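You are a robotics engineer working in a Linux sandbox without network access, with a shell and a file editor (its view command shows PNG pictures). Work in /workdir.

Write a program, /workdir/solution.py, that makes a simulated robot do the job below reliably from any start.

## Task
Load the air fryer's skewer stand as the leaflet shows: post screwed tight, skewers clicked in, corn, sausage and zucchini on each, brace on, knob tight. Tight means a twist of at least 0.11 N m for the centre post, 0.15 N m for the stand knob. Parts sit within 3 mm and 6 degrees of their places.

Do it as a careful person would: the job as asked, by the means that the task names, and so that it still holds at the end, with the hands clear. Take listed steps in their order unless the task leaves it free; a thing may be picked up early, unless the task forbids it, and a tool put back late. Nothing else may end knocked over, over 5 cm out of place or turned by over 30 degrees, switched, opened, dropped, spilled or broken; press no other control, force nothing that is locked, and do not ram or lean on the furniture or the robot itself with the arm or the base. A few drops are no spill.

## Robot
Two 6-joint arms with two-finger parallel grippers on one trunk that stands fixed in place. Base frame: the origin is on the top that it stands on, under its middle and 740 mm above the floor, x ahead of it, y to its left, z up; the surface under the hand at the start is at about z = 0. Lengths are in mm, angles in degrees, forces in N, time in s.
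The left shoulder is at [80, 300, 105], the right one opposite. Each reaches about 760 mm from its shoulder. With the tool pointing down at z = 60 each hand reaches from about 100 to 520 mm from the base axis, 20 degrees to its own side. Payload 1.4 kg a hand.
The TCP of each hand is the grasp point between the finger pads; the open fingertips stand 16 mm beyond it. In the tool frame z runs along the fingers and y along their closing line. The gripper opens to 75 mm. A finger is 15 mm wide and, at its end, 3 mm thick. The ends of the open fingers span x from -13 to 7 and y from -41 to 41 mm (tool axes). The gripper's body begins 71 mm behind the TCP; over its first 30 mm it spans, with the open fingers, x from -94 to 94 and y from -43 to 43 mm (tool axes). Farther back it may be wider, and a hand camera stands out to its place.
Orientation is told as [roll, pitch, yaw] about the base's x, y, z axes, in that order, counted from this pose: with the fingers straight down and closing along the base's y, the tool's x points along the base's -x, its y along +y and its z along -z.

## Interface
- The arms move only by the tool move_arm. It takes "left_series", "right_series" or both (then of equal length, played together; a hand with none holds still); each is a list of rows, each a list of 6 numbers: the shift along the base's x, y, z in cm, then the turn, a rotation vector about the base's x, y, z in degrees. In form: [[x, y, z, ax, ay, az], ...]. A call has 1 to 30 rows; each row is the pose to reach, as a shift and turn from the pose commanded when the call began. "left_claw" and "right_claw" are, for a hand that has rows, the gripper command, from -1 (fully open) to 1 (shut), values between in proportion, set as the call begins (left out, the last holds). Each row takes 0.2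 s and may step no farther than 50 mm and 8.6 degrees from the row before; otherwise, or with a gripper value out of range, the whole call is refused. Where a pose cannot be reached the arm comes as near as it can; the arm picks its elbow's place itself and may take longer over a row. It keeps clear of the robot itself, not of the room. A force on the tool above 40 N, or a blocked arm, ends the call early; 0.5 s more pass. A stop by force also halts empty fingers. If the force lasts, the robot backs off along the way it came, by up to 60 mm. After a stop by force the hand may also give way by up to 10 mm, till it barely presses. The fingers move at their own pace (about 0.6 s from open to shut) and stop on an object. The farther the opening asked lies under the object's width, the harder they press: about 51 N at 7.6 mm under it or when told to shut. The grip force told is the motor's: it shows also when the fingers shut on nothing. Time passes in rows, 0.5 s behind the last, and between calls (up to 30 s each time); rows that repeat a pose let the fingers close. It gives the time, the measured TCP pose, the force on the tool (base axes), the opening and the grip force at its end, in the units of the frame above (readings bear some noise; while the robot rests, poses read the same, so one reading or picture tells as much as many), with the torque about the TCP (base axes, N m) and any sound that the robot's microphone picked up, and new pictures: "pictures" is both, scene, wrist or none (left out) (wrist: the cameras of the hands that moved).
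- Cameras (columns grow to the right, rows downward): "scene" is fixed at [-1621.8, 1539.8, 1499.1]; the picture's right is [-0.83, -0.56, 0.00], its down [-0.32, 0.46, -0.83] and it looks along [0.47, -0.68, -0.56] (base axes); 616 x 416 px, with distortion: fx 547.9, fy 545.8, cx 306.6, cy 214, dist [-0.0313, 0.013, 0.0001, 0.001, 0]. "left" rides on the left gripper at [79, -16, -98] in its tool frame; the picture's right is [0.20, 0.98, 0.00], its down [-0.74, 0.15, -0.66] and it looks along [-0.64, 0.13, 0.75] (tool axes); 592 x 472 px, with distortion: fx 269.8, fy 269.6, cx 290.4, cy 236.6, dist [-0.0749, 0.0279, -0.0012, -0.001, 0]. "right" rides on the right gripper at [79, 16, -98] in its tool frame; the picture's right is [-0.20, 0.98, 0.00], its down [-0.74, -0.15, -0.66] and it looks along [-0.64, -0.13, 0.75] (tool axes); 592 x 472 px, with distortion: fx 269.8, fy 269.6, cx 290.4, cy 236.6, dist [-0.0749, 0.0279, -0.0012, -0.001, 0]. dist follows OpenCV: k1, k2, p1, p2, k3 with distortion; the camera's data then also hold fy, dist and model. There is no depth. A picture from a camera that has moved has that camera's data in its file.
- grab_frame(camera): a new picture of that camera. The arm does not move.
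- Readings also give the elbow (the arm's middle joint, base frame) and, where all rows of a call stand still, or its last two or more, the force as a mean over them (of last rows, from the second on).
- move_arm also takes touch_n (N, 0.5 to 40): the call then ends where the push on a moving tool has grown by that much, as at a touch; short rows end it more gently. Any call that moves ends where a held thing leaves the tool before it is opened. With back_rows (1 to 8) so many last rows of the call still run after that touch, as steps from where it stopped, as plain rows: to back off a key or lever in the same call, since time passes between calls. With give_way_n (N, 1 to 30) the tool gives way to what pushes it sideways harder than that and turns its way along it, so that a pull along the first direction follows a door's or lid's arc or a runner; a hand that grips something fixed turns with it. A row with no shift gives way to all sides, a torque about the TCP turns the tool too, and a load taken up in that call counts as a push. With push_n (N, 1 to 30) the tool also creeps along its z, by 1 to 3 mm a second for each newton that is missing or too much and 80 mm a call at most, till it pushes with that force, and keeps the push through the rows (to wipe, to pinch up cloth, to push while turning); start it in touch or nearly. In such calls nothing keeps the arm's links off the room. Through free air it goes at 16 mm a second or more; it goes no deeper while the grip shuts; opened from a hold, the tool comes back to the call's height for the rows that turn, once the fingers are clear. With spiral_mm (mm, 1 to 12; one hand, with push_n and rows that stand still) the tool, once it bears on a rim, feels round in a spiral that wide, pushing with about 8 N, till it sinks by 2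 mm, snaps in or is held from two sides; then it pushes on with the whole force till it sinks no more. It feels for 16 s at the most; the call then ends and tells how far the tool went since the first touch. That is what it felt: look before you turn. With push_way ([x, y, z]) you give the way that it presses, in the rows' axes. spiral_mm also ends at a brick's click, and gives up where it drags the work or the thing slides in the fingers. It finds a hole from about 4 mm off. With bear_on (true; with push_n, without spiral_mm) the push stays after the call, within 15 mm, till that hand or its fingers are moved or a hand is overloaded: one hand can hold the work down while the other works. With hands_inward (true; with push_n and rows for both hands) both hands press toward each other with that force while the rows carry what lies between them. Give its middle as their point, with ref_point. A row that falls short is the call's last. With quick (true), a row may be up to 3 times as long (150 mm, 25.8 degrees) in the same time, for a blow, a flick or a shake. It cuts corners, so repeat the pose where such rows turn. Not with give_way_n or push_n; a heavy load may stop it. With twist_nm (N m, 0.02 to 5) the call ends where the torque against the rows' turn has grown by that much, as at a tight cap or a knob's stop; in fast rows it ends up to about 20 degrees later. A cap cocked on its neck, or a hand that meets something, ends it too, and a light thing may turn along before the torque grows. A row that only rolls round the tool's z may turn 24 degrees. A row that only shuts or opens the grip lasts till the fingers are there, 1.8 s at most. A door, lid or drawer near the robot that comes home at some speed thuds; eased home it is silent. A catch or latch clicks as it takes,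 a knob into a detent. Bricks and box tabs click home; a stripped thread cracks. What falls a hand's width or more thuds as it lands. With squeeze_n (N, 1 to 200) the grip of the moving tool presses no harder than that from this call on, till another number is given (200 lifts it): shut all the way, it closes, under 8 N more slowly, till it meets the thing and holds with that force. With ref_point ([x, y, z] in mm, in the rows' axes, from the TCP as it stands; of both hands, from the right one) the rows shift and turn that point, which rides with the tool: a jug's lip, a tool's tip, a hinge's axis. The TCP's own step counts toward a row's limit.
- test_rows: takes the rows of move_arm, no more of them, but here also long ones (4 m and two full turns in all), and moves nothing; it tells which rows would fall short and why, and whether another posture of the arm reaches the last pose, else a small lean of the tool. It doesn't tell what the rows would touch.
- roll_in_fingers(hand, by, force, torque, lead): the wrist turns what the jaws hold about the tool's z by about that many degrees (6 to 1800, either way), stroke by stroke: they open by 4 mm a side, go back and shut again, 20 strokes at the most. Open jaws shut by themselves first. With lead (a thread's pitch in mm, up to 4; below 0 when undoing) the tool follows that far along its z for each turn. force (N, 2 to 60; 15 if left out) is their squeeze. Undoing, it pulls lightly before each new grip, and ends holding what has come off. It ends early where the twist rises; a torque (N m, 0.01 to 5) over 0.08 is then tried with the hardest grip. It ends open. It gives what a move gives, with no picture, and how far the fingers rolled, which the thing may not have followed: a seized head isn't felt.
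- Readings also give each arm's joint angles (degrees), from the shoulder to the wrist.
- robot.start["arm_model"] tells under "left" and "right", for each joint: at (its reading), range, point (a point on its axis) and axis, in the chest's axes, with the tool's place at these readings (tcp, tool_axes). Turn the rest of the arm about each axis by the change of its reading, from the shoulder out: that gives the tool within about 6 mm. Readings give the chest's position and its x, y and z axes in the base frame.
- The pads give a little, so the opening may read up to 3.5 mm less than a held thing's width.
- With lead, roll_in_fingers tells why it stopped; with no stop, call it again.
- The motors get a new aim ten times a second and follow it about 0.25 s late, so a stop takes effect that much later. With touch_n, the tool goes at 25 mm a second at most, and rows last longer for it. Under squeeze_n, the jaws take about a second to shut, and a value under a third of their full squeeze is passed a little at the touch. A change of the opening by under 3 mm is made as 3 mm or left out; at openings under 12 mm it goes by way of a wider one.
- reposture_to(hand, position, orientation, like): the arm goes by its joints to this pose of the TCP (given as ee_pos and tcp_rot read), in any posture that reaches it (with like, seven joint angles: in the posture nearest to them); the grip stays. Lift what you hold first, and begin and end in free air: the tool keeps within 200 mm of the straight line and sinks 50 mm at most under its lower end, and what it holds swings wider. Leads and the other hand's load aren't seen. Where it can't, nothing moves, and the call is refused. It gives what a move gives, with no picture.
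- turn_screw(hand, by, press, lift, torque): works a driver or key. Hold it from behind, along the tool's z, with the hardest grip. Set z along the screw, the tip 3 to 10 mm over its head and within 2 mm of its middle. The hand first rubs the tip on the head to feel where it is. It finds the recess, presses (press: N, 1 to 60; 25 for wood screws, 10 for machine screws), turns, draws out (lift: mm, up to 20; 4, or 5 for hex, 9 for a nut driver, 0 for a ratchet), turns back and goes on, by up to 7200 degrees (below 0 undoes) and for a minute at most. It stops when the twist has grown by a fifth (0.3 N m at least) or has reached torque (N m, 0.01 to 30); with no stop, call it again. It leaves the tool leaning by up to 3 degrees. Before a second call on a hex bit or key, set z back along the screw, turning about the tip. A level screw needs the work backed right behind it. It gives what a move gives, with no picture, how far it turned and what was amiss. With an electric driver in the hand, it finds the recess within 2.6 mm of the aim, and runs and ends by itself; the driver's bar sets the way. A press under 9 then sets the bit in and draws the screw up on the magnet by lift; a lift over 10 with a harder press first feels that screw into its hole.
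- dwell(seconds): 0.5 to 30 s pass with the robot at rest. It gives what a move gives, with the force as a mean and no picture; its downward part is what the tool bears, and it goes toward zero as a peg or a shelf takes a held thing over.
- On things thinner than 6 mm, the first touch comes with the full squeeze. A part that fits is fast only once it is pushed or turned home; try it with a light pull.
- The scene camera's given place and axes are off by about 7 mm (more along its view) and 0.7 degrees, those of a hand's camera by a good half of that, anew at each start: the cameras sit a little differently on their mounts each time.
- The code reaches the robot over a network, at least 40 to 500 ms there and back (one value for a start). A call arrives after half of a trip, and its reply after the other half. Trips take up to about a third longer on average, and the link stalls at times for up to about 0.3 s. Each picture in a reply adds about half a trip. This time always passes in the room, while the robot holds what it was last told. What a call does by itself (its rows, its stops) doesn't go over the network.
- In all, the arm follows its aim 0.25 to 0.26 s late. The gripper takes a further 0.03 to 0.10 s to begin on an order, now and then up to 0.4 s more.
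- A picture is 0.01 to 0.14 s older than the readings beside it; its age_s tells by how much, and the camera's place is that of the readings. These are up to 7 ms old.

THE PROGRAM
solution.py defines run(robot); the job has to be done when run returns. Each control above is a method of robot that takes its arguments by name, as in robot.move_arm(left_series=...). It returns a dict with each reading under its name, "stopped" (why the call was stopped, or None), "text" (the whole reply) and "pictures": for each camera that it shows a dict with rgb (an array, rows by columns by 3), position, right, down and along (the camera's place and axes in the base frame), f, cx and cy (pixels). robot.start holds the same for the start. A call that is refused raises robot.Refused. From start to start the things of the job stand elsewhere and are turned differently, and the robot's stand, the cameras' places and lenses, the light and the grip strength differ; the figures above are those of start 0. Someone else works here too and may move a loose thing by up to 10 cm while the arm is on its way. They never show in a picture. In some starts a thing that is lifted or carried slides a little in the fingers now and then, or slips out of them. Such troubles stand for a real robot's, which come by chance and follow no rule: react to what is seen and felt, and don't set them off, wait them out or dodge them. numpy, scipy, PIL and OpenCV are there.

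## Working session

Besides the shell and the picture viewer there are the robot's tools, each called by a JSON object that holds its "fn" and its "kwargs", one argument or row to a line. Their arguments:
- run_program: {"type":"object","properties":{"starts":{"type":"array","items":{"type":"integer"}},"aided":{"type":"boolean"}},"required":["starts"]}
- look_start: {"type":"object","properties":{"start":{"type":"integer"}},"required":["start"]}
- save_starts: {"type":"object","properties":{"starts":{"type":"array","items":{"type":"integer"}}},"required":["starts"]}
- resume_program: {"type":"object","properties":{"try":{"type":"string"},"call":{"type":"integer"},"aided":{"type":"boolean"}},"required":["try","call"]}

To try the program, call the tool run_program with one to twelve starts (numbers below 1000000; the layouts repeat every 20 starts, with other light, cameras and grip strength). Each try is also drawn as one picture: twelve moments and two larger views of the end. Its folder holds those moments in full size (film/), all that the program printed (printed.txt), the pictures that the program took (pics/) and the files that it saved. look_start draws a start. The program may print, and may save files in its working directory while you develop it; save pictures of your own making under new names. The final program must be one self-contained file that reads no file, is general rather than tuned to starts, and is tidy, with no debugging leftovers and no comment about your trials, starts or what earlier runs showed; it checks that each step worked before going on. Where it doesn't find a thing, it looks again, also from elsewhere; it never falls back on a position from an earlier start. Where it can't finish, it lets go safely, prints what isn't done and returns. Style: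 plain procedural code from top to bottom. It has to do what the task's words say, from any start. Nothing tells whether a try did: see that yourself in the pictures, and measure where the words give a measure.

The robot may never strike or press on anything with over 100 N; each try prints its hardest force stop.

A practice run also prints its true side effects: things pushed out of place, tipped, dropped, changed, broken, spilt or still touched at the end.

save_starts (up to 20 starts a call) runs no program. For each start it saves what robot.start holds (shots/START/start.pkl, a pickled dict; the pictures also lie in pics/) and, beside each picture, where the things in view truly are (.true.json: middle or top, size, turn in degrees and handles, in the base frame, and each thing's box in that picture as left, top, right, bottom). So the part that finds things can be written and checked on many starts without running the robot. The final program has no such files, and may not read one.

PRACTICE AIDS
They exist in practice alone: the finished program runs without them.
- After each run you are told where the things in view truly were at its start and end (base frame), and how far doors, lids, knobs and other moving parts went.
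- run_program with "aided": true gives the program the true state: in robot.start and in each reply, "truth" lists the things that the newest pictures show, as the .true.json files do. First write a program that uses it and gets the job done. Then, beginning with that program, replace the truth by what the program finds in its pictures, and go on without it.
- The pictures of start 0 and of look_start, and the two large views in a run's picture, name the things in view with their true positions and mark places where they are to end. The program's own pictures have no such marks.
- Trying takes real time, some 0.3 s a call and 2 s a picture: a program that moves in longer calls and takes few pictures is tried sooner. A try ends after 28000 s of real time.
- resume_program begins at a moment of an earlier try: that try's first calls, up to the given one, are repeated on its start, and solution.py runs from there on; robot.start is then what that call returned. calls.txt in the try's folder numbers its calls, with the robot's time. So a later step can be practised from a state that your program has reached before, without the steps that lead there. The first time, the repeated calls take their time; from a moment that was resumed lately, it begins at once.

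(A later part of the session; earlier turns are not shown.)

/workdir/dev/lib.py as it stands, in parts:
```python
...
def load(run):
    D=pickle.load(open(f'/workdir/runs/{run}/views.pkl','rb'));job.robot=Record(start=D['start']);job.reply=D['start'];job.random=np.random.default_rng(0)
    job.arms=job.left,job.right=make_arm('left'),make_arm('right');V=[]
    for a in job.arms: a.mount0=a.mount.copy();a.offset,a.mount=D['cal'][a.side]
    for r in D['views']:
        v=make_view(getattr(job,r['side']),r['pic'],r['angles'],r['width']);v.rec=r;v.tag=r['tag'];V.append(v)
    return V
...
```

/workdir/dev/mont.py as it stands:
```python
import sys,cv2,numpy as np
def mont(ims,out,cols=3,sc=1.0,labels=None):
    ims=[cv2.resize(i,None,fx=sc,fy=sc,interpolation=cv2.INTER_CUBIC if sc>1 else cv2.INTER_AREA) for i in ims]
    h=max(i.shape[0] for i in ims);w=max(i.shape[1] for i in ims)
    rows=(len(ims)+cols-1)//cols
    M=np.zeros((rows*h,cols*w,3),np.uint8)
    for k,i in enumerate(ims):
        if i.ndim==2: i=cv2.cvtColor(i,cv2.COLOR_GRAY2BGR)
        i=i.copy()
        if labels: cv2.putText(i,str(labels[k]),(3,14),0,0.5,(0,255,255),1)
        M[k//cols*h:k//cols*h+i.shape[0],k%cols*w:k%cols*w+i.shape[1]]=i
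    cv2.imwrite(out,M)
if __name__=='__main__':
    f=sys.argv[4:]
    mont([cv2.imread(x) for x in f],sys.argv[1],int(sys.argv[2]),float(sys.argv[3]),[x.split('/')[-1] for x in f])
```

```bash
cd /workdir; cat src/40_calibrate.py src/60_handle.py src/90_run.py
```

```text
# ---------------------------------------------------------------- finding the dish, calibrating the arms

def blueness(view):
    red, blue = view.colour[..., 0], view.colour[..., 2]
    return np.clip(((blue - red) / (blue + red + 20) - 0.05) / 0.15, -1, 1)


def spot_dish(view, centre, half):
    """The place of the blue disc within half of a centre, or None."""
    top, seen, points = top_view(view, blueness(view), centre, half + 100, 15, 2.0)
    distance = np.hypot(*np.meshgrid(*[np.arange(-100, 101, 2.0)] * 2))
    pattern = ((distance > 66) & (distance < 90)) * 1.0 - ((distance > 90) & (distance < 100)) * 2.0
    scores = cv2.matchTemplate((top * seen).astype(np.float32), pattern.astype(np.float32), cv2.TM_CCORR)
    row, column = np.unravel_index(scores.argmax(), scores.shape)
    return points[row + 50, column + 50] * [1, 1, 0] if scores.max() > 0.3 * np.abs(pattern).sum() else None


def sight_dish(view, centre, half):
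    """The dish's pose as one picture alone tells it, or None."""
    place = spot_dish(view, centre, half)
    if place is None:
        return None
    dish, loose = make_thing("dish", frame(place)), [20, 20, 20, 5, 5, 10]
    search([view], [dish], grid(6, 6, 18, step=3), grid(0, 0, 60, step=4), 2.0)
    share = fit([view], [dish], loose, reaches=(10, 8, 5, 3, 2, 2))
    return dish.pose if share > 0.6 else None


def calibrate_camera(arm, views):
    """Finds where the camera sits on the hand from the fingers, which all pictures show alike."""
    picture = dict(views[0].lens, rgb=np.mean([view.lens["rgb"] for view in views], axis=0))
    view = make_view(arm, picture, views[0].angles, FULL_OPENING)
    view.hand = []
    fingers = make_thing("fingers", view.tool)
    search([view], [fingers], grid(8, 7, 13, step=1.0) @ view.pose[:3, :3].T)
    if fit([view], [fingers], [3, 3, 4, 0.25, 0.25, 0.25], view.pose) > 0.5:
        arm.mount = inverse(fingers.pose) @ view.pose


def calibrate_joints(arm, sightings):
    """Finds the joints' offsets that make all sightings of the dish agree; gives the dish's pose.

    A sighting is the joint readings with the dish's pose in the camera's frame.
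    """
    def dish_pose(unknown):
        return frame([unknown[6], unknown[7], 0], turn([0, 0, unknown[8]]))

    def misfit(unknown):
        steps = np.array([step_between(dish_pose(unknown), forward(arm, angles + unknown[:6]) @ arm.mount @ seen)
                          for angles, seen in sightings])
        steps[:, 5] = (steps[:, 5] + 60) % 120 - 60
        return np.r_[(steps / [0.6, 0.6, 0.6, 0.25, 0.25, 0.25]).ravel(), unknown[:6] / [0.1, 4, 4, 4, 4, 4]]

    last = forward(arm, sightings[-1][0] + arm.offset) @ arm.mount @ sightings[-1][1]
    unknown = np.r_[0, arm.offset[1:], last[:2, 3], heading_of(last)]
    for loss in ("soft_l1", "cauchy"):
        unknown = least_squares(misfit, unknown, loss=loss, f_scale=2.0).x
    arm.offset = unknown[:6]
    return dish_pose(unknown), np.abs(misfit(unknown)[:-6]).reshape(-1, 6).max(1)


def sample_outlooks(arm):
    """Many postures from which the camera looks down on the table, with the camera's poses."""
    postures = job.random.uniform([-50, -45, 35, 20, 40, -112], [50, 45, 125, 85, 140, 112], (6000, 6))
    postures[:, 0] += 20 * arm.sign
    cameras = np.array([forward(arm, angles + arm.offset) @ arm.mount for angles in postures])
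    downward = (cameras[:, 2, 2] < -0.55) & (cameras[:, 2, 3] > 150)
    return postures[downward], cameras[downward]


def sharpness(arm, cameras, points):
    """How well each camera pose shows each point: about its pixels per mm, or zero if hidden."""
    view = make_view(arm, job.robot.start["pictures"][arm.side], arm.at, FULL_OPENING)
    rays = points - cameras[:, None, :3, 3]
    local = rays @ cameras[:, :3, :3]
    pixels, distance = through_lens(view.lens, local), np.linalg.norm(rays, axis=2)
    seen = in_picture(view, pixels, 12) & (sample(hand_mask(view), pixels) < 0.5) & (local[..., 2] > 0.6 * distance)
    return seen * view.lens["f"] / np.maximum(distance, 180) * (rays[..., 2] / distance) ** 2


def look_from_best(arm, postures, scores):
    """Takes a picture from the best-scoring posture that the arm can get to; gives its index too."""
    for index in np.argsort(-scores)[:200]:
        if travel(arm, postures[index], 20):
            return take_view(arm), index
    raise RuntimeError(f"the {arm.side} hand finds no place to look from")


def scan(arm, points, count):
    """Yields pictures that together show all the points well."""
    postures, cameras = sample_outlooks(arm)
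    sharp, need = sharpness(arm, cameras, points).clip(max=1.0), np.ones(len(points))
    for _ in range(count):
        view, index = look_from_best(arm, postures, sharp @ need)
        need *= 1 - sharp[index]
        sharp[index] = 0
        yield view


def calibrate(arm):
    """Looks at the dish from very different postures to learn how the arm's readings are off."""
    middle = np.array([300.0, 0, 0])
    for view in scan(arm, middle + grid(120, 160, 0, step=40), 6):
        dish = sight_dish(view, middle, 260)
        if dish is not None:
            break
    else:
        raise RuntimeError("the dish is not to be seen")
    views, sightings, tried = [view], [(view.angles, inverse(view.pose) @ dish)], [view.angles]
    postures, cameras = sample_outlooks(arm)
    while len(tried) < 16:
        sharp = sharpness(arm, cameras, dish[:3, 3] + np.vstack([ring(12) * 100, SPOKES]))
        novelty = np.min([np.linalg.norm((postures - angles) / [30, 25, 25, 20, 35, 80], axis=1) for angles in tried], 0)
        view, _ = look_from_best(arm, postures, novelty * sharp.mean(1) * (sharp > 0).mean(1) ** 4)
        tried.append(view.angles)
        views.append(view)
        seen = sight_dish(view, dish[:3, 3], 150)
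        if seen is not None:
            dish = frame(seen[:3, 3] * [1, 1, 0])
            sightings.append((view.angles, inverse(view.pose) @ seen))
        if len(sightings) >= 5:
            calibrate_camera(arm, views)
            dish, misfits = calibrate_joints(arm, sightings)
            if (misfits < 6).sum() >= 5:
                arm.sightings = sightings
                return dish
    raise RuntimeError(f"the {arm.side} arm could not be calibrated")


def refine_calibration(arm):
    """Adds sightings from close above the dish, where the hand will work."""
    middle, sightings = job.dish.pose[:3, 3], []
    for k, (swing, tilt, height) in enumerate(((-75, 5, 60), (-35, 20, 90), (0, 10, 50), (35, 5, 90), (75, 20, 70))):
        for extra in (0, 10, 20, 30):
            axes = tool_axes(bearing(arm, middle) + swing, tilt + extra)
            goal = solve(arm, frame(middle + height * UP - axes[:, 2] * [70, 70, 0] + axes[:, 0] * [15, 15, 0], axes))
            if goal is not None and travel(arm, goal, 15):
                view = take_view(arm)
                seen = sight_dish(view, middle, 120)
                if seen is not None:
                    sightings.append((view.angles, inverse(view.pose) @ seen))
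                break
    swing = arm.offset[0]
    arm.offset[0] = 0
    dish, misfits = calibrate_joints(arm, arm.sightings + sightings)
    return dish


def align_arms(dishes):
    """Turns both arms' first joints so that they see the dish in one place; gives that pose."""
    def turned(swings):
        return [links(arm, arm.at + [swing, 0, 0, 0, 0, 0])[0] @ dish for arm, swing, dish in zip(job.arms, swings, dishes)]

    def misfit(swings):
        step = step_between(*turned(swings))
        return np.r_[step[:2], 2 * ((step[5] + 60) % 120 - 60), swings / 4]

    result = least_squares(misfit, np.zeros(2))
    if np.abs(result.fun).max() > 4:
        return dishes[1]
    for arm, swing in zip(job.arms, result.x):
        arm.offset[0] += swing
    return turned(result.x)[1]


# ---------------------------------------------------------------- picking things up

PAD = np.array([-1.0, 0.0, 8.0])
GRIPS = {
    "post": Record(height=71.0, width=22.0, spare=16, squeeze=200, lift=32, hover=8),
    "skewer": Record(height=45.0, width=3.6, spare=20, squeeze=200, lift=32, hover=8),
    "corn": Record(height=11.0, width=43.0, spare=14, squeeze=12, lift=30, hover=8),
    "sausage": Record(height=11.0, width=33.0, spare=14, squeeze=12, lift=30, hover=8),
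    "zucchini": Record(height=11.0, width=39.0, spare=14, squeeze=12, lift=30, hover=8),
    "brace": Record(height=13.0, width=26.0, spare=12, squeeze=200, lift=30, hover=8),
    "knob": Record(height=11.0, width=30.0, spare=14, squeeze=200, lift=30, hover=8),
}


def grip_pose(kind, heading, tilt):
    """The tool's pose in a thing's own frame."""
    axes = tool_axes(heading, tilt)
    return frame(GRIPS[kind].height * UP - axes @ PAD, axes)


def rate_line(arm, tool, rise, solids, around, slack=0.0):
    """How good a straight way up from a tool pose is: its clearance, cut down near the joints' limits."""
    rating = np.inf
    for share in np.linspace(1, 0, 2 + int(np.linalg.norm(rise) / 20)):
        pose = shifted(tool, share * rise)
        angles = solve(arm, pose)
        if angles is None:
            return -np.inf
        rating = min(rating, clearance(pose, solids, around, slack), 2 * joint_room(arm, angles) - 3, angles[2] - 25)
        if rating < 0:
            break
    return rating


def measure_grip(arm, view):
    """Finds how the held thing sits between the fingers; gives the share of its outline seen."""
    thing = arm.held
    thing.pose = view.tool @ arm.grip
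    across = view.tool[:3, 1]
    along = unit(cross(across, thing.pose[:3, 2]))
    pivot = frame(carry(view.tool, PAD), np.transpose([along, across, cross(along, across)]))
    others = [other for other in job.things if other is not thing]
    search([view], [thing], grid(5, 0, 5, step=1.0) @ pivot[:3, :3].T, grid(0, 6, 0, step=1.5), 1.0, others, pivot)
    share = fit([view], [thing], [2, 0.4, 2, 0.5, 3, 3], pivot, (3, 2, 2), others)
    arm.grip = inverse(view.tool) @ thing.pose
    return share


def stand():
    return [job.dish] + [thing for thing in job.things if thing.mounted]


def measure_stand(view, reach=5.0):
    """Finds the stand in a picture; gives the share of its outline seen."""
    others = [thing for thing in job.things if thing not in stand()]
    level = frame([*job.dish.pose[:2, 3], 0], turn([0, 0, heading_of(job.dish.pose)]))
    move_things(stand(), level @ inverse(job.dish.pose))
    search([view], stand(), grid(reach, reach, 2, step=1.0), grid(0, 0, 3, step=1.5), 1.0, others)
    return fit([view], stand(), [3, 3, 1.5, 0.3, 0.3, 3], None, (3, 2, 2), others)


# ---------------------------------------------------------------- the job

def prepare(robot):
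    job.robot, job.reply, job.random = robot, robot.start, np.random.default_rng(0)
    job.arms = job.left, job.right = make_arm("left"), make_arm("right")
    job.things = [make_thing("unseen", frame())]
    job.fixed = np.vstack([skin(0, 0, 60, 0, 400)] + [skin(*arm.points[0][:2], 45, 0, 130) for arm in job.arms])[::7]
    for arm in job.arms:
        play(arm, sweep(arm, commanded(arm), commanded(arm) + [0, -30, 10, 0, 0, 0], 20))
    dishes = []
    for arm in job.arms:
        park(job.arms[arm is job.left])
        dishes.append(calibrate(arm))
    job.dish = make_thing("dish", align_arms(dishes))
    job.things.append(job.dish)
```

```bash
cd /workdir; cat dev/hook.py dev/x.py dev/e3.py dev/lib.py; cat build.sh
```

```text
# ================================================================ DEV
import pickle, time
np.set_printoptions(linewidth=200, suppress=True, precision=2)
LOGF = open("log.txt", "w")
VIEWS = []
def log(*a):
    print(f"[{job.reply['clock']:.0f} c{NC[0]}]", *a, file=LOGF, flush=True)
NC = [0]
TAG = [""]
_call = call
def call(control, **k):
    r = _call(control, **k); NC[0] += 1
    extra = {a: b for a, b in r.items() if a not in job.robot.start and "mean force" not in a and "joints allow" not in a}
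    lines = [l for l in r["text"].split("\n") if l.split(":")[0] not in r]
    if r["stopped"] or extra or lines: log("  !!", control, r["stopped"], extra, lines)
    return r
def take_view(arm):
    r = job.robot.grab_frame(camera=arm.side); NC[0] += 1
    v = make_view(arm, r["pictures"][arm.side], read_angles(arm), opening(arm))
    v.truth = r.get("truth"); job.truth = v.truth
    v.rec = dict(side=arm.side, pic=v.lens, angles=v.angles, width=v.width, truth=v.truth, tag=TAG[0], call=NC[0], offset=arm.offset.copy(), mount=arm.mount.copy(),
                 things=[(t.kind, t.pose.copy(), t.mounted, t is arm.held) for t in job.things])
    VIEWS.append(v.rec)
    return v
def dump():
    pickle.dump(dict(start={k: v for k, v in job.robot.start.items()}, views=VIEWS, cal={a.side: (a.offset, a.mount) for a in job.arms}), open("views.pkl", "wb"))
KIND = {"drip dish": "dish", "centre post": "post", "skewer": "skewer", "corn wheel": "corn", "sausage piece": "sausage", "zucchini round": "zucchini", "three-armed brace": "brace", "stand knob": "knob"}
def from_truth(lists):
    out = []
    for T in lists:
        for t in T or []:
            k = KIND.get(t["name"]) or ("leaflet" if "leaflet" in t["name"] else None)
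            if k is None or k == "dish": continue
            c = np.array(t["centre"], float); c[2] -= t["size"][2] / 2
            p = frame(c, turn([0, 0, t["yaw"] + 90]))
            if k == "leaflet": p = stepped(p, [-96, 0, 0, 0, 0, 0])
            out = [o for o in out if not (o.kind == k and np.linalg.norm(o.pose[:3, 3] - p[:3, 3]) < 15)] + [make_thing(k, p)]
    return out
def truth_things():
    L = [job.robot.start["truth"]] + [v["truth"] for v in VIEWS]
    d = [t for T in L for t in T if t["name"] == "drip dish"][0]
    C = frame([0, 0, 0], turn([0, 0, (heading_of(job.dish.pose) - d["yaw"] - 90 + 60) % 120 - 60]))
    C[:2, 3] = job.dish.pose[:2, 3] - (C[:3, :3] @ d["centre"])[:2]
    job.C = C
    out = from_truth(L)
    for t in out:
        if t.kind == "brace": t.pose = stepped(t.pose, [-13, 0, 0, 0, 0, 0])
    for name in ("vegetable board", "skewer board"):
        t = [t for T in L for t in T if t["name"] == name][0]
        out.append(make_thing(name, frame([*t["centre"][:2], 0], turn([0, 0, t["yaw"] + 90]))))
    for t in out: t.pose = C @ t.pose
    return out
def checkpoint(name):
    st = {k: v for k, v in vars(job).items() if k not in ("robot",)}
    pickle.dump((st, job.robot.start, NC[0]), open(f"ck_{name}.pkl", "wb")); log("CHECKPOINT", name, "call", NC[0])
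def restore(robot, path):
    global NUMBERS
    st, start, NC[0] = pickle.load(open(path, "rb"))
    vars(job).update(st); job.reply = dict(job.reply, **robot.start); NUMBERS = counter(100000 + 1000 * NC[0])
    class R:
        def __getattr__(s, k): return start if k == "start" else getattr(robot, k)
    job.robot = R()
def snap(view, things, name, sc=3):
    im = (255 * (view.lens["rgb"][:, :, ::-1] / 255.) ** .7).astype("uint8"); im = cv2.resize(im, None, fx=sc, fy=sc, interpolation=cv2.INTER_CUBIC)
    if things:
        for u in (project(view, outline(view, things)[:, :3]) + .5) * sc - .5: cv2.circle(im, tuple(np.round(u * 16).astype(int)), 12, (0, 0, 255), -1, cv2.LINE_AA, 4)
    cv2.imwrite(f"s{NC[0]:04d}_{name}.jpg", im[:sc * 300, sc * 120:sc * 470])
def state(arm, ref=None):
    r = job.reply; s = arm.side; t = tool_pose(arm)
    out = f"dq {commanded(arm) - read_angles(arm)} F {r[s + '_wrist_force']} T {r[s + '_ft_torque']} w {r[s + '_gripper_width']} g {r[s + '_gripper_force']}"
    if ref is not None and arm.grip is not None: out = f"part {step_between(ref, t @ arm.grip)} " + out
    return out
def jtorque(arm):
    q = read_angles(arm); ch = links(arm, q); tcp = forward(arm, q)[:3, 3]
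    F = np.array(job.reply[arm.side + "_wrist_force"]); T = np.array(job.reply[arm.side + "_ft_torque"])
    return np.array([-(l[:3, :3] @ ax) @ (cross(tcp - carry(l, o), F) / 1000 + T) for l, ax, o in zip(ch, arm.axes, arm.points)])
_cj = calibrate_joints
def calibrate_joints(arm, s):
    p, m = _cj(arm, s); log("cal", arm.side, arm.offset, p[:2, 3], heading_of(p), m); return p, m
def best_line(arm, kind, base, rise, width, without, tilts, held=False, slack=0, headings=range(0, 360, 10)):
    around = surroundings(arm, without); best = (-1e9,)
    for tilt in tilts:
        solids = hand_solids(arm, width)
        for h in headings:
            g = grip_pose(kind, h, tilt); r = rate_line(arm, base @ g, rise, solids, around, slack)
            if r > -1e8:
                r = min(r, 15) - 0.1 * tilt - 0.02 * abs(solve(arm, base @ g)[5])
                if r > best[0]: best = (r, h, tilt)
    return best
def setup(robot):
    TAG[0] = "cal"; prepare(robot)
    for arm in job.arms[::-1]:
        TAG[0] = "scan"
        for v in scan(arm, grid(175, 260, 0, step=25) + [290, arm.sign * 270, 15], 2): pass
        park(arm)
    job.things = [job.dish] + truth_things()
    TAG[0] = "cal2"; dishes = {}
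    for arm in job.arms[::-1]:
        dishes[arm.side] = refine_calibration(arm)
        if arm is job.right: park(arm)
    job.dish.pose = align_arms([dishes["left"], dishes["right"]])
    job.things = [job.dish] + truth_things()
    log("dish", job.dish.pose[:3, 3], heading_of(job.dish.pose), [a.offset for a in job.arms])
def pick(arm, thing, tilt, headings=range(0, 360, 10), look=45):
    G = GRIPS[thing.kind]; TAG[0] = thing.kind
    r, h, tilt = best_line(arm, thing.kind, thing.pose, look * UP, G.width + G.spare, [thing], [tilt], slack=10, headings=headings); log("pick", thing.kind, r, h, tilt)
    g = grip_pose(thing.kind, h, tilt)
    set_opening(arm, G.width + G.spare)
    assert travel(arm, solve(arm, shifted(thing.pose @ g, look * UP)), 4)
    v = take_view(arm); p0 = thing.pose.copy(); others = [t for t in job.things if t is not thing]
    s = search([v], [thing], grid(8, 8, 2, step=1.0), others=others); sh = fit([v], [thing], [3, 3, 1, .4, .4, 3], others=others); log("seen", s, sh, step_between(p0, thing.pose)); snap(v, [thing], "pre")
    goal = thing.pose @ g
    play(arm, straight(arm, tool_pose(arm), shifted(goal, 6 * UP), 8)); settle(arm, shifted(goal, 6 * UP))
    play(arm, wiggled(straight(arm, shifted(goal, 6 * UP), goal, 1.0), 2.3, 2.3) + fading(solve(arm, goal), 6))
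    log("at grip", step_between(goal, tool_pose(arm)), state(arm))
    v = take_view(arm); snap(v, [thing], "at")
    set_opening(arm, 0, G.squeeze); call("dwell", seconds=0.5); log("shut", step_between(goal, tool_pose(arm)), state(arm))
    arm.held, arm.grip = thing, inverse(tool_pose(arm)) @ thing.pose
    play(arm, wiggled(straight(arm, goal, shifted(goal, 14 * UP), 1.5), 2.3, 2.3) + straight(arm, shifted(goal, 14 * UP), shifted(goal, G.lift * UP), 6))
    log("lifted", step_between(goal, tool_pose(arm)), state(arm))
    v = take_view(arm); g0 = arm.grip.copy(); sh = measure_grip(arm, v); log("grip", sh, step_between(g0, arm.grip)); snap(v, [thing], "held")
def hover(arm, seat, depth, turns=range(0, 360, 10)):
    thing = arm.held; G = GRIPS[thing.kind]; solids = hand_solids(arm, G.width + 8); around = surroundings(arm); best = (-1e9,)
    for a in turns:
        tool = stepped(job.dish.pose @ seat, [0, 0, 0, 0, 0, a]) @ inverse(arm.grip)
        r = rate_line(arm, tool, (depth + 20) * UP, solids, around)
        if r > -1e8:
            r = min(r, 15) - 0.03 * abs(solve(arm, tool)[5])
            if r > best[0]: best = (r, a)
    log("place", best); seat = stepped(seat, [0, 0, 0, 0, 0, best[1]])
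    top = lambda up: shifted(job.dish.pose @ seat, (depth + up) * UP) @ inverse(arm.grip)
    assert travel(arm, solve(arm, top(16)), 5)
    for up in (16, 6):
        settle(arm, top(up)); v = take_view(arm); g0 = arm.grip.copy(); d0 = job.dish.pose.copy()
        a, b = measure_grip(arm, v), measure_stand(v)
        log("hover", a, b, "grip", step_between(g0, arm.grip), "dish", step_between(d0, job.dish.pose), "part", step_between(job.dish.pose @ seat, thing.pose)); snap(v, stand() + [thing], "hover")
    settle(arm, top(6)); log("settled", state(arm, job.dish.pose @ seat))
    return seat

def leave(arm, width, up=50):
    t = arm.held; set_opening(arm, width); t.mounted = True; arm.held = arm.grip = None
    here = tool_pose(arm); log("released", state(arm))
    for u in range(up, 0, -10):
        p = straight(arm, here, shifted(here, u * UP), 6)
        if p: play(arm, p); break
def run(robot):
  try:
    restore(robot, "/workdir/runs/009_start28/ck_snug.pkl"); NC[0] = 196
    arm = job.left; post = arm.held; arm.command = read_pose(arm)
    for t in job.things: t.pose = frame(t.pose[:3, 3], turn(turn_of(t.pose[:3, :3])))
    job.dish.pose = frame(job.dish.pose[:3, 3] * [1, 1, 0] + [1, 1, 0], turn([0, 0, -1.5])); post.pose = job.dish.pose @ frame([0, 0, 8])
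    leave(arm, 36)
    S = sorted([t for t in job.things if t.kind == "skewer"], key=lambda t: t.pose[1, 3])
    for k, sk in enumerate(S):
        pick(arm, sk, 15); checkpoint(f"picked{k}")
        seat = hover(arm, frame(SPOKES[(2, 0, 1)[k]] + 8 * UP), 10); checkpoint(f"hover{k}"); job.seat = seat
        ref = job.dish.pose @ seat; at = lambda z: shifted(ref, z * UP) @ inverse(arm.grip)
        for z0, z1 in ((16, 8), (8, 2), (2, -4)):
            play(arm, wiggled(straight(arm, at(z0), at(z1), .7), 2.3, 2.3) + [solve(arm, at(z1))]); log("down", z1, state(arm, ref))
        q = solve(arm, at(0))
        for F in (5, 10, 20, 30, 40, 50, 60, 0):
            q1 = q + deflection(arm, q, -F * UP, ref[:3, 3])
            ok = play(arm, wiggled(list(np.linspace(commanded(arm), q1, 7)[1:]), 2.3, 2.0) + [q1] * 2); log("push", F, state(arm, ref), jtorque(arm))
            if not ok: break
        v = take_view(arm); g0 = arm.grip.copy(); a, b = measure_grip(arm, v), measure_stand(v); log("in", a, b, step_between(g0, arm.grip), step_between(job.dish.pose @ seat, sk.pose)); snap(v, stand() + [sk], "in")
        sk.pose = job.dish.pose @ seat; leave(arm, 20, 70); checkpoint(f"skewer{k}")
        break
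  finally:
    dump()
import sys,pickle,glob,json,time,os
sys.path.insert(0,'/workdir/dev')
from mont import mont
exec(compile(''.join(open(f).read() for f in sorted(glob.glob('/workdir/src/*.py'))),'SRC','exec'))
np.set_printoptions(linewidth=200,suppress=True,precision=2)
def draw(view,things,others=(),sc=2,crop=None,gamma=.7,col=(0,0,255)):
    im=(255*(view.lens['rgb'][:,:,::-1]/255.)**gamma).astype('uint8');im=cv2.resize(im,None,fx=sc,fy=sc,interpolation=cv2.INTER_CUBIC)
    e=outline(view,things,others) if things else np.zeros((0,7))
    U=(project(view,e[:,:3])+.5)*sc-.5
    for u in U: cv2.circle(im,tuple(np.round(u*16).astype(int)),12,col,-1,cv2.LINE_AA,4)
    if crop:
        c=(U.min(0)+U.max(0))/2 if len(U) else np.array([300,200])*sc
        x=int(np.clip(c[0]-crop[0]/2,0,im.shape[1]-crop[0]));y=int(np.clip(c[1]-crop[1]/2,0,im.shape[0]-crop[1]))
        im=im[y:y+crop[1],x:x+crop[0]]
    return im
def load(run):
    D=pickle.load(open(f'/workdir/runs/{run}/views.pkl','rb'));job.robot=Record(start=D['start']);job.reply=D['start'];job.random=np.random.default_rng(0)
    job.arms=job.left,job.right=make_arm('left'),make_arm('right');V=[]
    for a in job.arms: a.mount0=a.mount.copy();a.offset,a.mount=D['cal'][a.side]
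    for r in D['views']:
        v=make_view(getattr(job,r['side']),r['pic'],r['angles'],r['width']);v.rec=r;v.tag=r['tag'];V.append(v)
    return V
def truth_dish(V):
    t=[t for v in V for t in v.rec['truth'] or [] if t['name']=='drip dish'][0]
    return frame([*t['centre'][:2],0],turn([0,0,t['yaw']+90]))
#!/bin/bash
cd /workdir
cat src/*.py > solution.py
if [ -n "$1" ]; then cat dev/hook.py >> solution.py; for f in "$@"; do cat dev/$f.py >> solution.py; done; fi
python3 -m py_compile solution.py && wc -l solution.py
```

```bash
cd /workdir; grep -n "c231\]" runs/010_start28/log.txt | cut -c1-900; cat runs/010_start28/printed.txt | tail -20; python3 dev/mont.py /tmp/m.png 3 0.6 runs/010_start28/s0201_pre.jpg runs/010_start28/s0207_at.jpg runs/010_start28/s0211_held.jpg runs/010_start28/s0216_hover.jpg runs/010_start28/s0219_hover.jpg runs/010_start28/s0232_in.jpg
```

```text
22:[526 c231]   !! move_arm stopped in row 4 (left hand): the force on the tool passed its limit at 41 N (the readings are from after the stop); the commanded pose is now the measured one {'stops so far': '1, the hardest at 41 N', 'stopped in row 4 (left hand)': 'the force on the tool passed its limit at 41 N (the readings are from after the stop); the commanded pose is now the measured one'} []
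23:[526 c231] push 50 part [ 0.7  -2.56 -1.22 -0.03 -0.34 -0.24] dq [0. 0. 0. 0. 0. 0.] F [-0.3, -0.7, 2.3] T [-0.07, 0.0, 0.06] w 2.9 g 54.7 [-0.19  0.97  0.8   0.21  0.14 -0.07]
```

View /tmp/m.png

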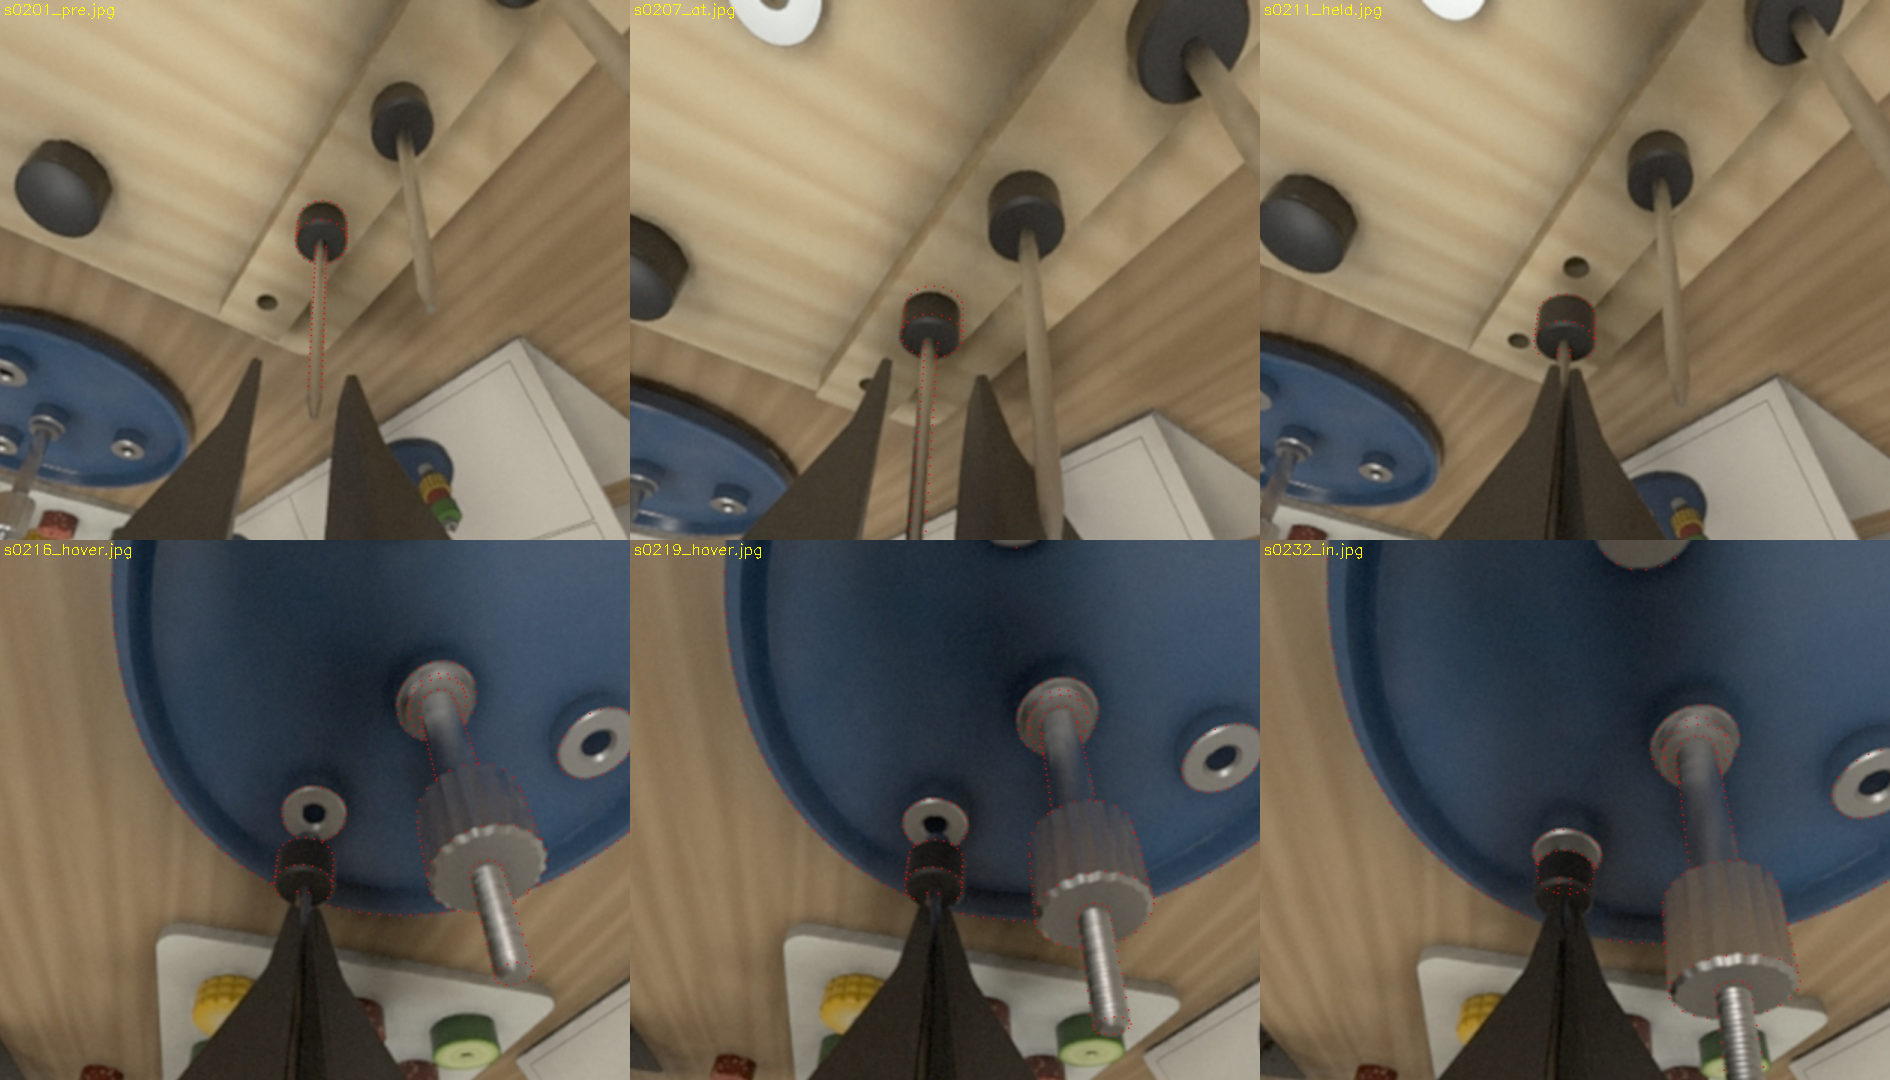

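View /workdir/runs/010_start28/film.png

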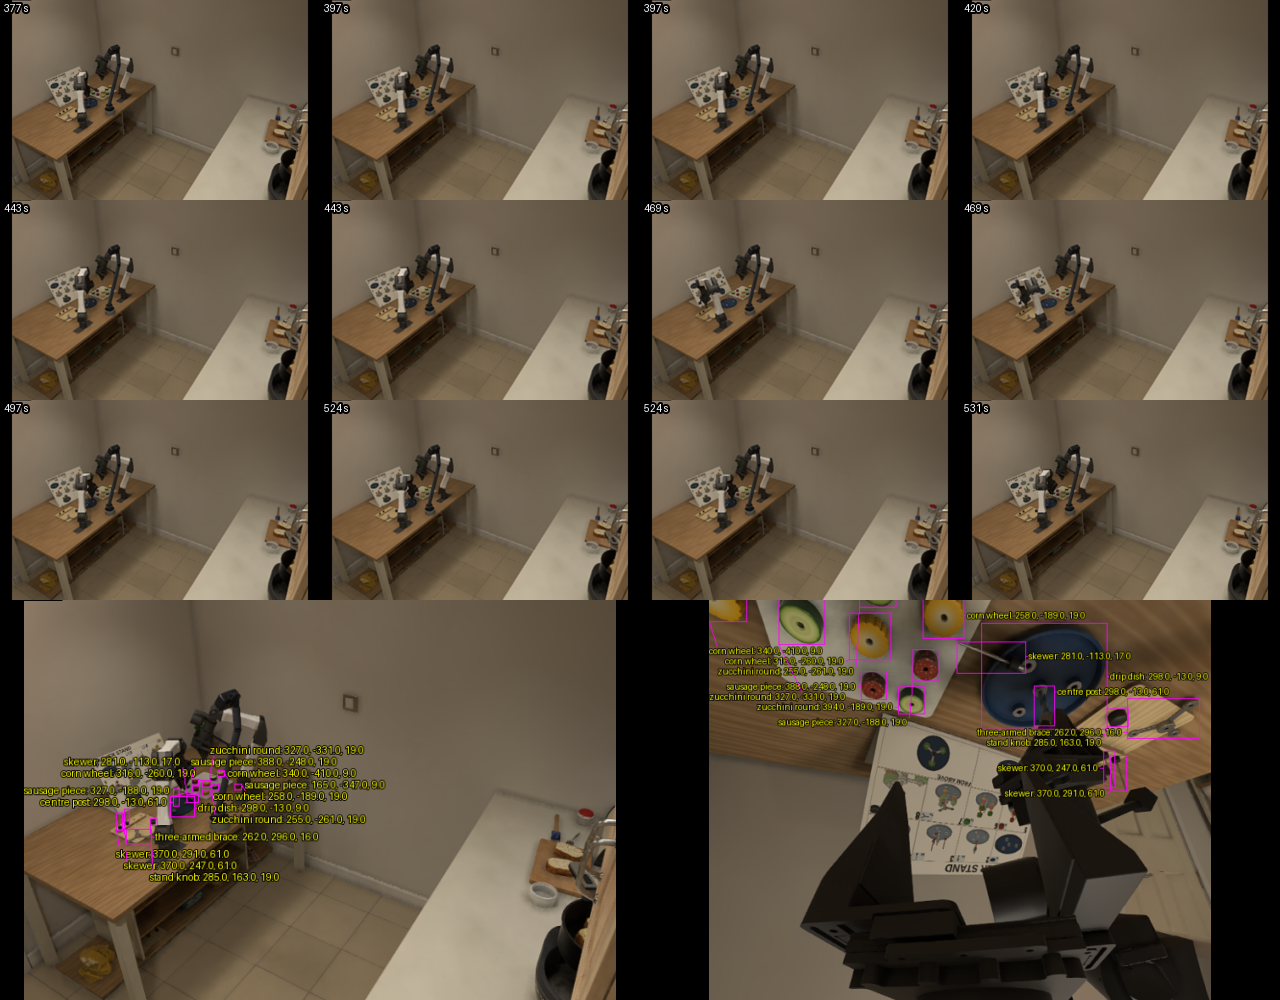

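```bash
cd /workdir; cat > /tmp/z.py <<'E'
exec(open('/workdir/dev/lib.py').read())
V=load('010_start28')
ims=[]
for v in V[-6:]:
    print(v.rec['call'], [ (t['name'],t['centre'],t.get('size'),{k:t[k] for k in t if k not in('name','centre','size','box')}) for t in v.rec['truth'] if t['name'] in('skewer','drip dish')])
    im=(255*(v.lens['rgb'][:,:,::-1]/255.)**.5).astype('uint8')[110:290,230:350]
    ims.append(cv2.resize(im,None,fx=5,fy=5,interpolation=cv2.INTER_CUBIC))
cv2.imwrite('/tmp/m.png',np.hstack(ims[-4:]))
E
python3 /tmp/z.py
```

```text
201 [('drip dish', [298.0, -13.0, 9.0], [180.0, 180.0, 18.0], {'yaw': -89.0, 'tilt': 0, 'foot_top_z': [0.0, 18.0]}), ('skewer', [370.0, 291.0, 61.0], [18.0, 18.0, 96.0], {'yaw': -90.0, 'tilt': 0, 'foot_top_z': [13.0, 109.0]}), ('skewer', [370.0, 247.0, 61.0], [18.0, 18.0, 96.0], {'yaw': -90.0, 'tilt': 0, 'foot_top_z': [13.0, 109.0]}), ('skewer', [370.0, 203.0, 61.0], [18.0, 18.0, 96.0], {'yaw': -90.0, 'tilt': 0, 'foot_top_z': [13.0, 109.0]})]
207 [('drip dish', [298.0, -13.0, 9.0], [180.0, 180.0, 18.0], {'yaw': -89.0, 'tilt': 0, 'foot_top_z': [0.0, 18.0]}), ('skewer', [370.0, 291.0, 61.0], [18.0, 18.0, 96.0], {'yaw': -90.0, 'tilt': 0, 'foot_top_z': [13.0, 109.0]}), ('skewer', [370.0, 247.0, 61.0], [18.0, 18.0, 96.0], {'yaw': -90.0, 'tilt': 0, 'foot_top_z': [13.0, 109.0]}), ('skewer', [370.0, 203.0, 61.0], [18.0, 18.0, 96.0], {'yaw': -90.0, 'tilt': 0, 'foot_top_z': [13.0, 109.0]})]
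211 [('drip dish', [298.0, -13.0, 9.0], [180.0, 180.0, 18.0], {'yaw': -89.0, 'tilt': 0, 'foot_top_z': [0.0, 18.0]}), ('skewer', [370.0, 291.0, 61.0], [18.0, 18.0, 96.0], {'yaw': -90.0, 'tilt': 0, 'foot_top_z': [13.0, 109.0]}), ('skewer', [370.0, 247.0, 61.0], [18.0, 18.0, 96.0], {'yaw': -90.0, 'tilt': 0, 'foot_top_z': [13.0, 109.0]}), ('skewer', [369.0, 204.0, 88.0], [18.0, 18.0, 96.0], {'yaw': -90.0, 'tilt': 1, 'foot_top_z': [40.0, 136.0]})]
216 [('drip dish', [298.0, -13.0, 9.0], [180.0, 180.0, 18.0], {'yaw': -89.0, 'tilt': 0, 'foot_top_z': [0.0, 18.0]}), ('skewer', [370.0, 291.0, 61.0], [18.0, 18.0, 96.0], {'yaw': -90.0, 'tilt': 0, 'foot_top_z': [13.0, 109.0]}), ('skewer', [370.0, 247.0, 61.0], [18.0, 18.0, 96.0], {'yaw': -90.0, 'tilt': 0, 'foot_top_z': [13.0, 109.0]}), ('skewer', [271.0, -60.0, 81.0], [18.0, 18.0, 96.0], {'yaw': -109.0, 'tilt': 4, 'foot_top_z': [32.0, 130.0]})]
219 [('drip dish', [298.0, -13.0, 9.0], [180.0, 180.0, 18.0], {'yaw': -89.0, 'tilt': 0, 'foot_top_z': [0.0, 18.0]}), ('skewer', [370.0, 291.0, 61.0], [18.0, 18.0, 96.0], {'yaw': -90.0, 'tilt': 0, 'foot_top_z': [13.0, 109.0]}), ('skewer', [370.0, 247.0, 61.0], [18.0, 18.0, 96.0], {'yaw': -90.0, 'tilt': 0, 'foot_top_z': [13.0, 109.0]}), ('skewer', [274.0, -55.0, 78.0], [18.0, 18.0, 96.0], {'yaw': -110.0, 'tilt': 1, 'foot_top_z': [30.0, 126.0]})]
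232 [('drip dish', [298.0, -13.0, 9.0], [180.0, 180.0, 18.0], {'yaw': -89.0, 'tilt': 0, 'foot_top_z': [0.0, 18.0]}), ('skewer', [370.0, 291.0, 61.0], [18.0, 18.0, 96.0], {'yaw': -90.0, 'tilt': 0, 'foot_top_z': [13.0, 109.0]}), ('skewer', [370.0, 247.0, 61.0], [18.0, 18.0, 96.0], {'yaw': -90.0, 'tilt': 0, 'foot_top_z': [13.0, 109.0]}), ('skewer', [273.0, -55.0, 66.0], [18.0, 18.0, 96.0], {'yaw': -111.0, 'tilt': 1, 'foot_top_z': [18.0, 114.0]})]
```

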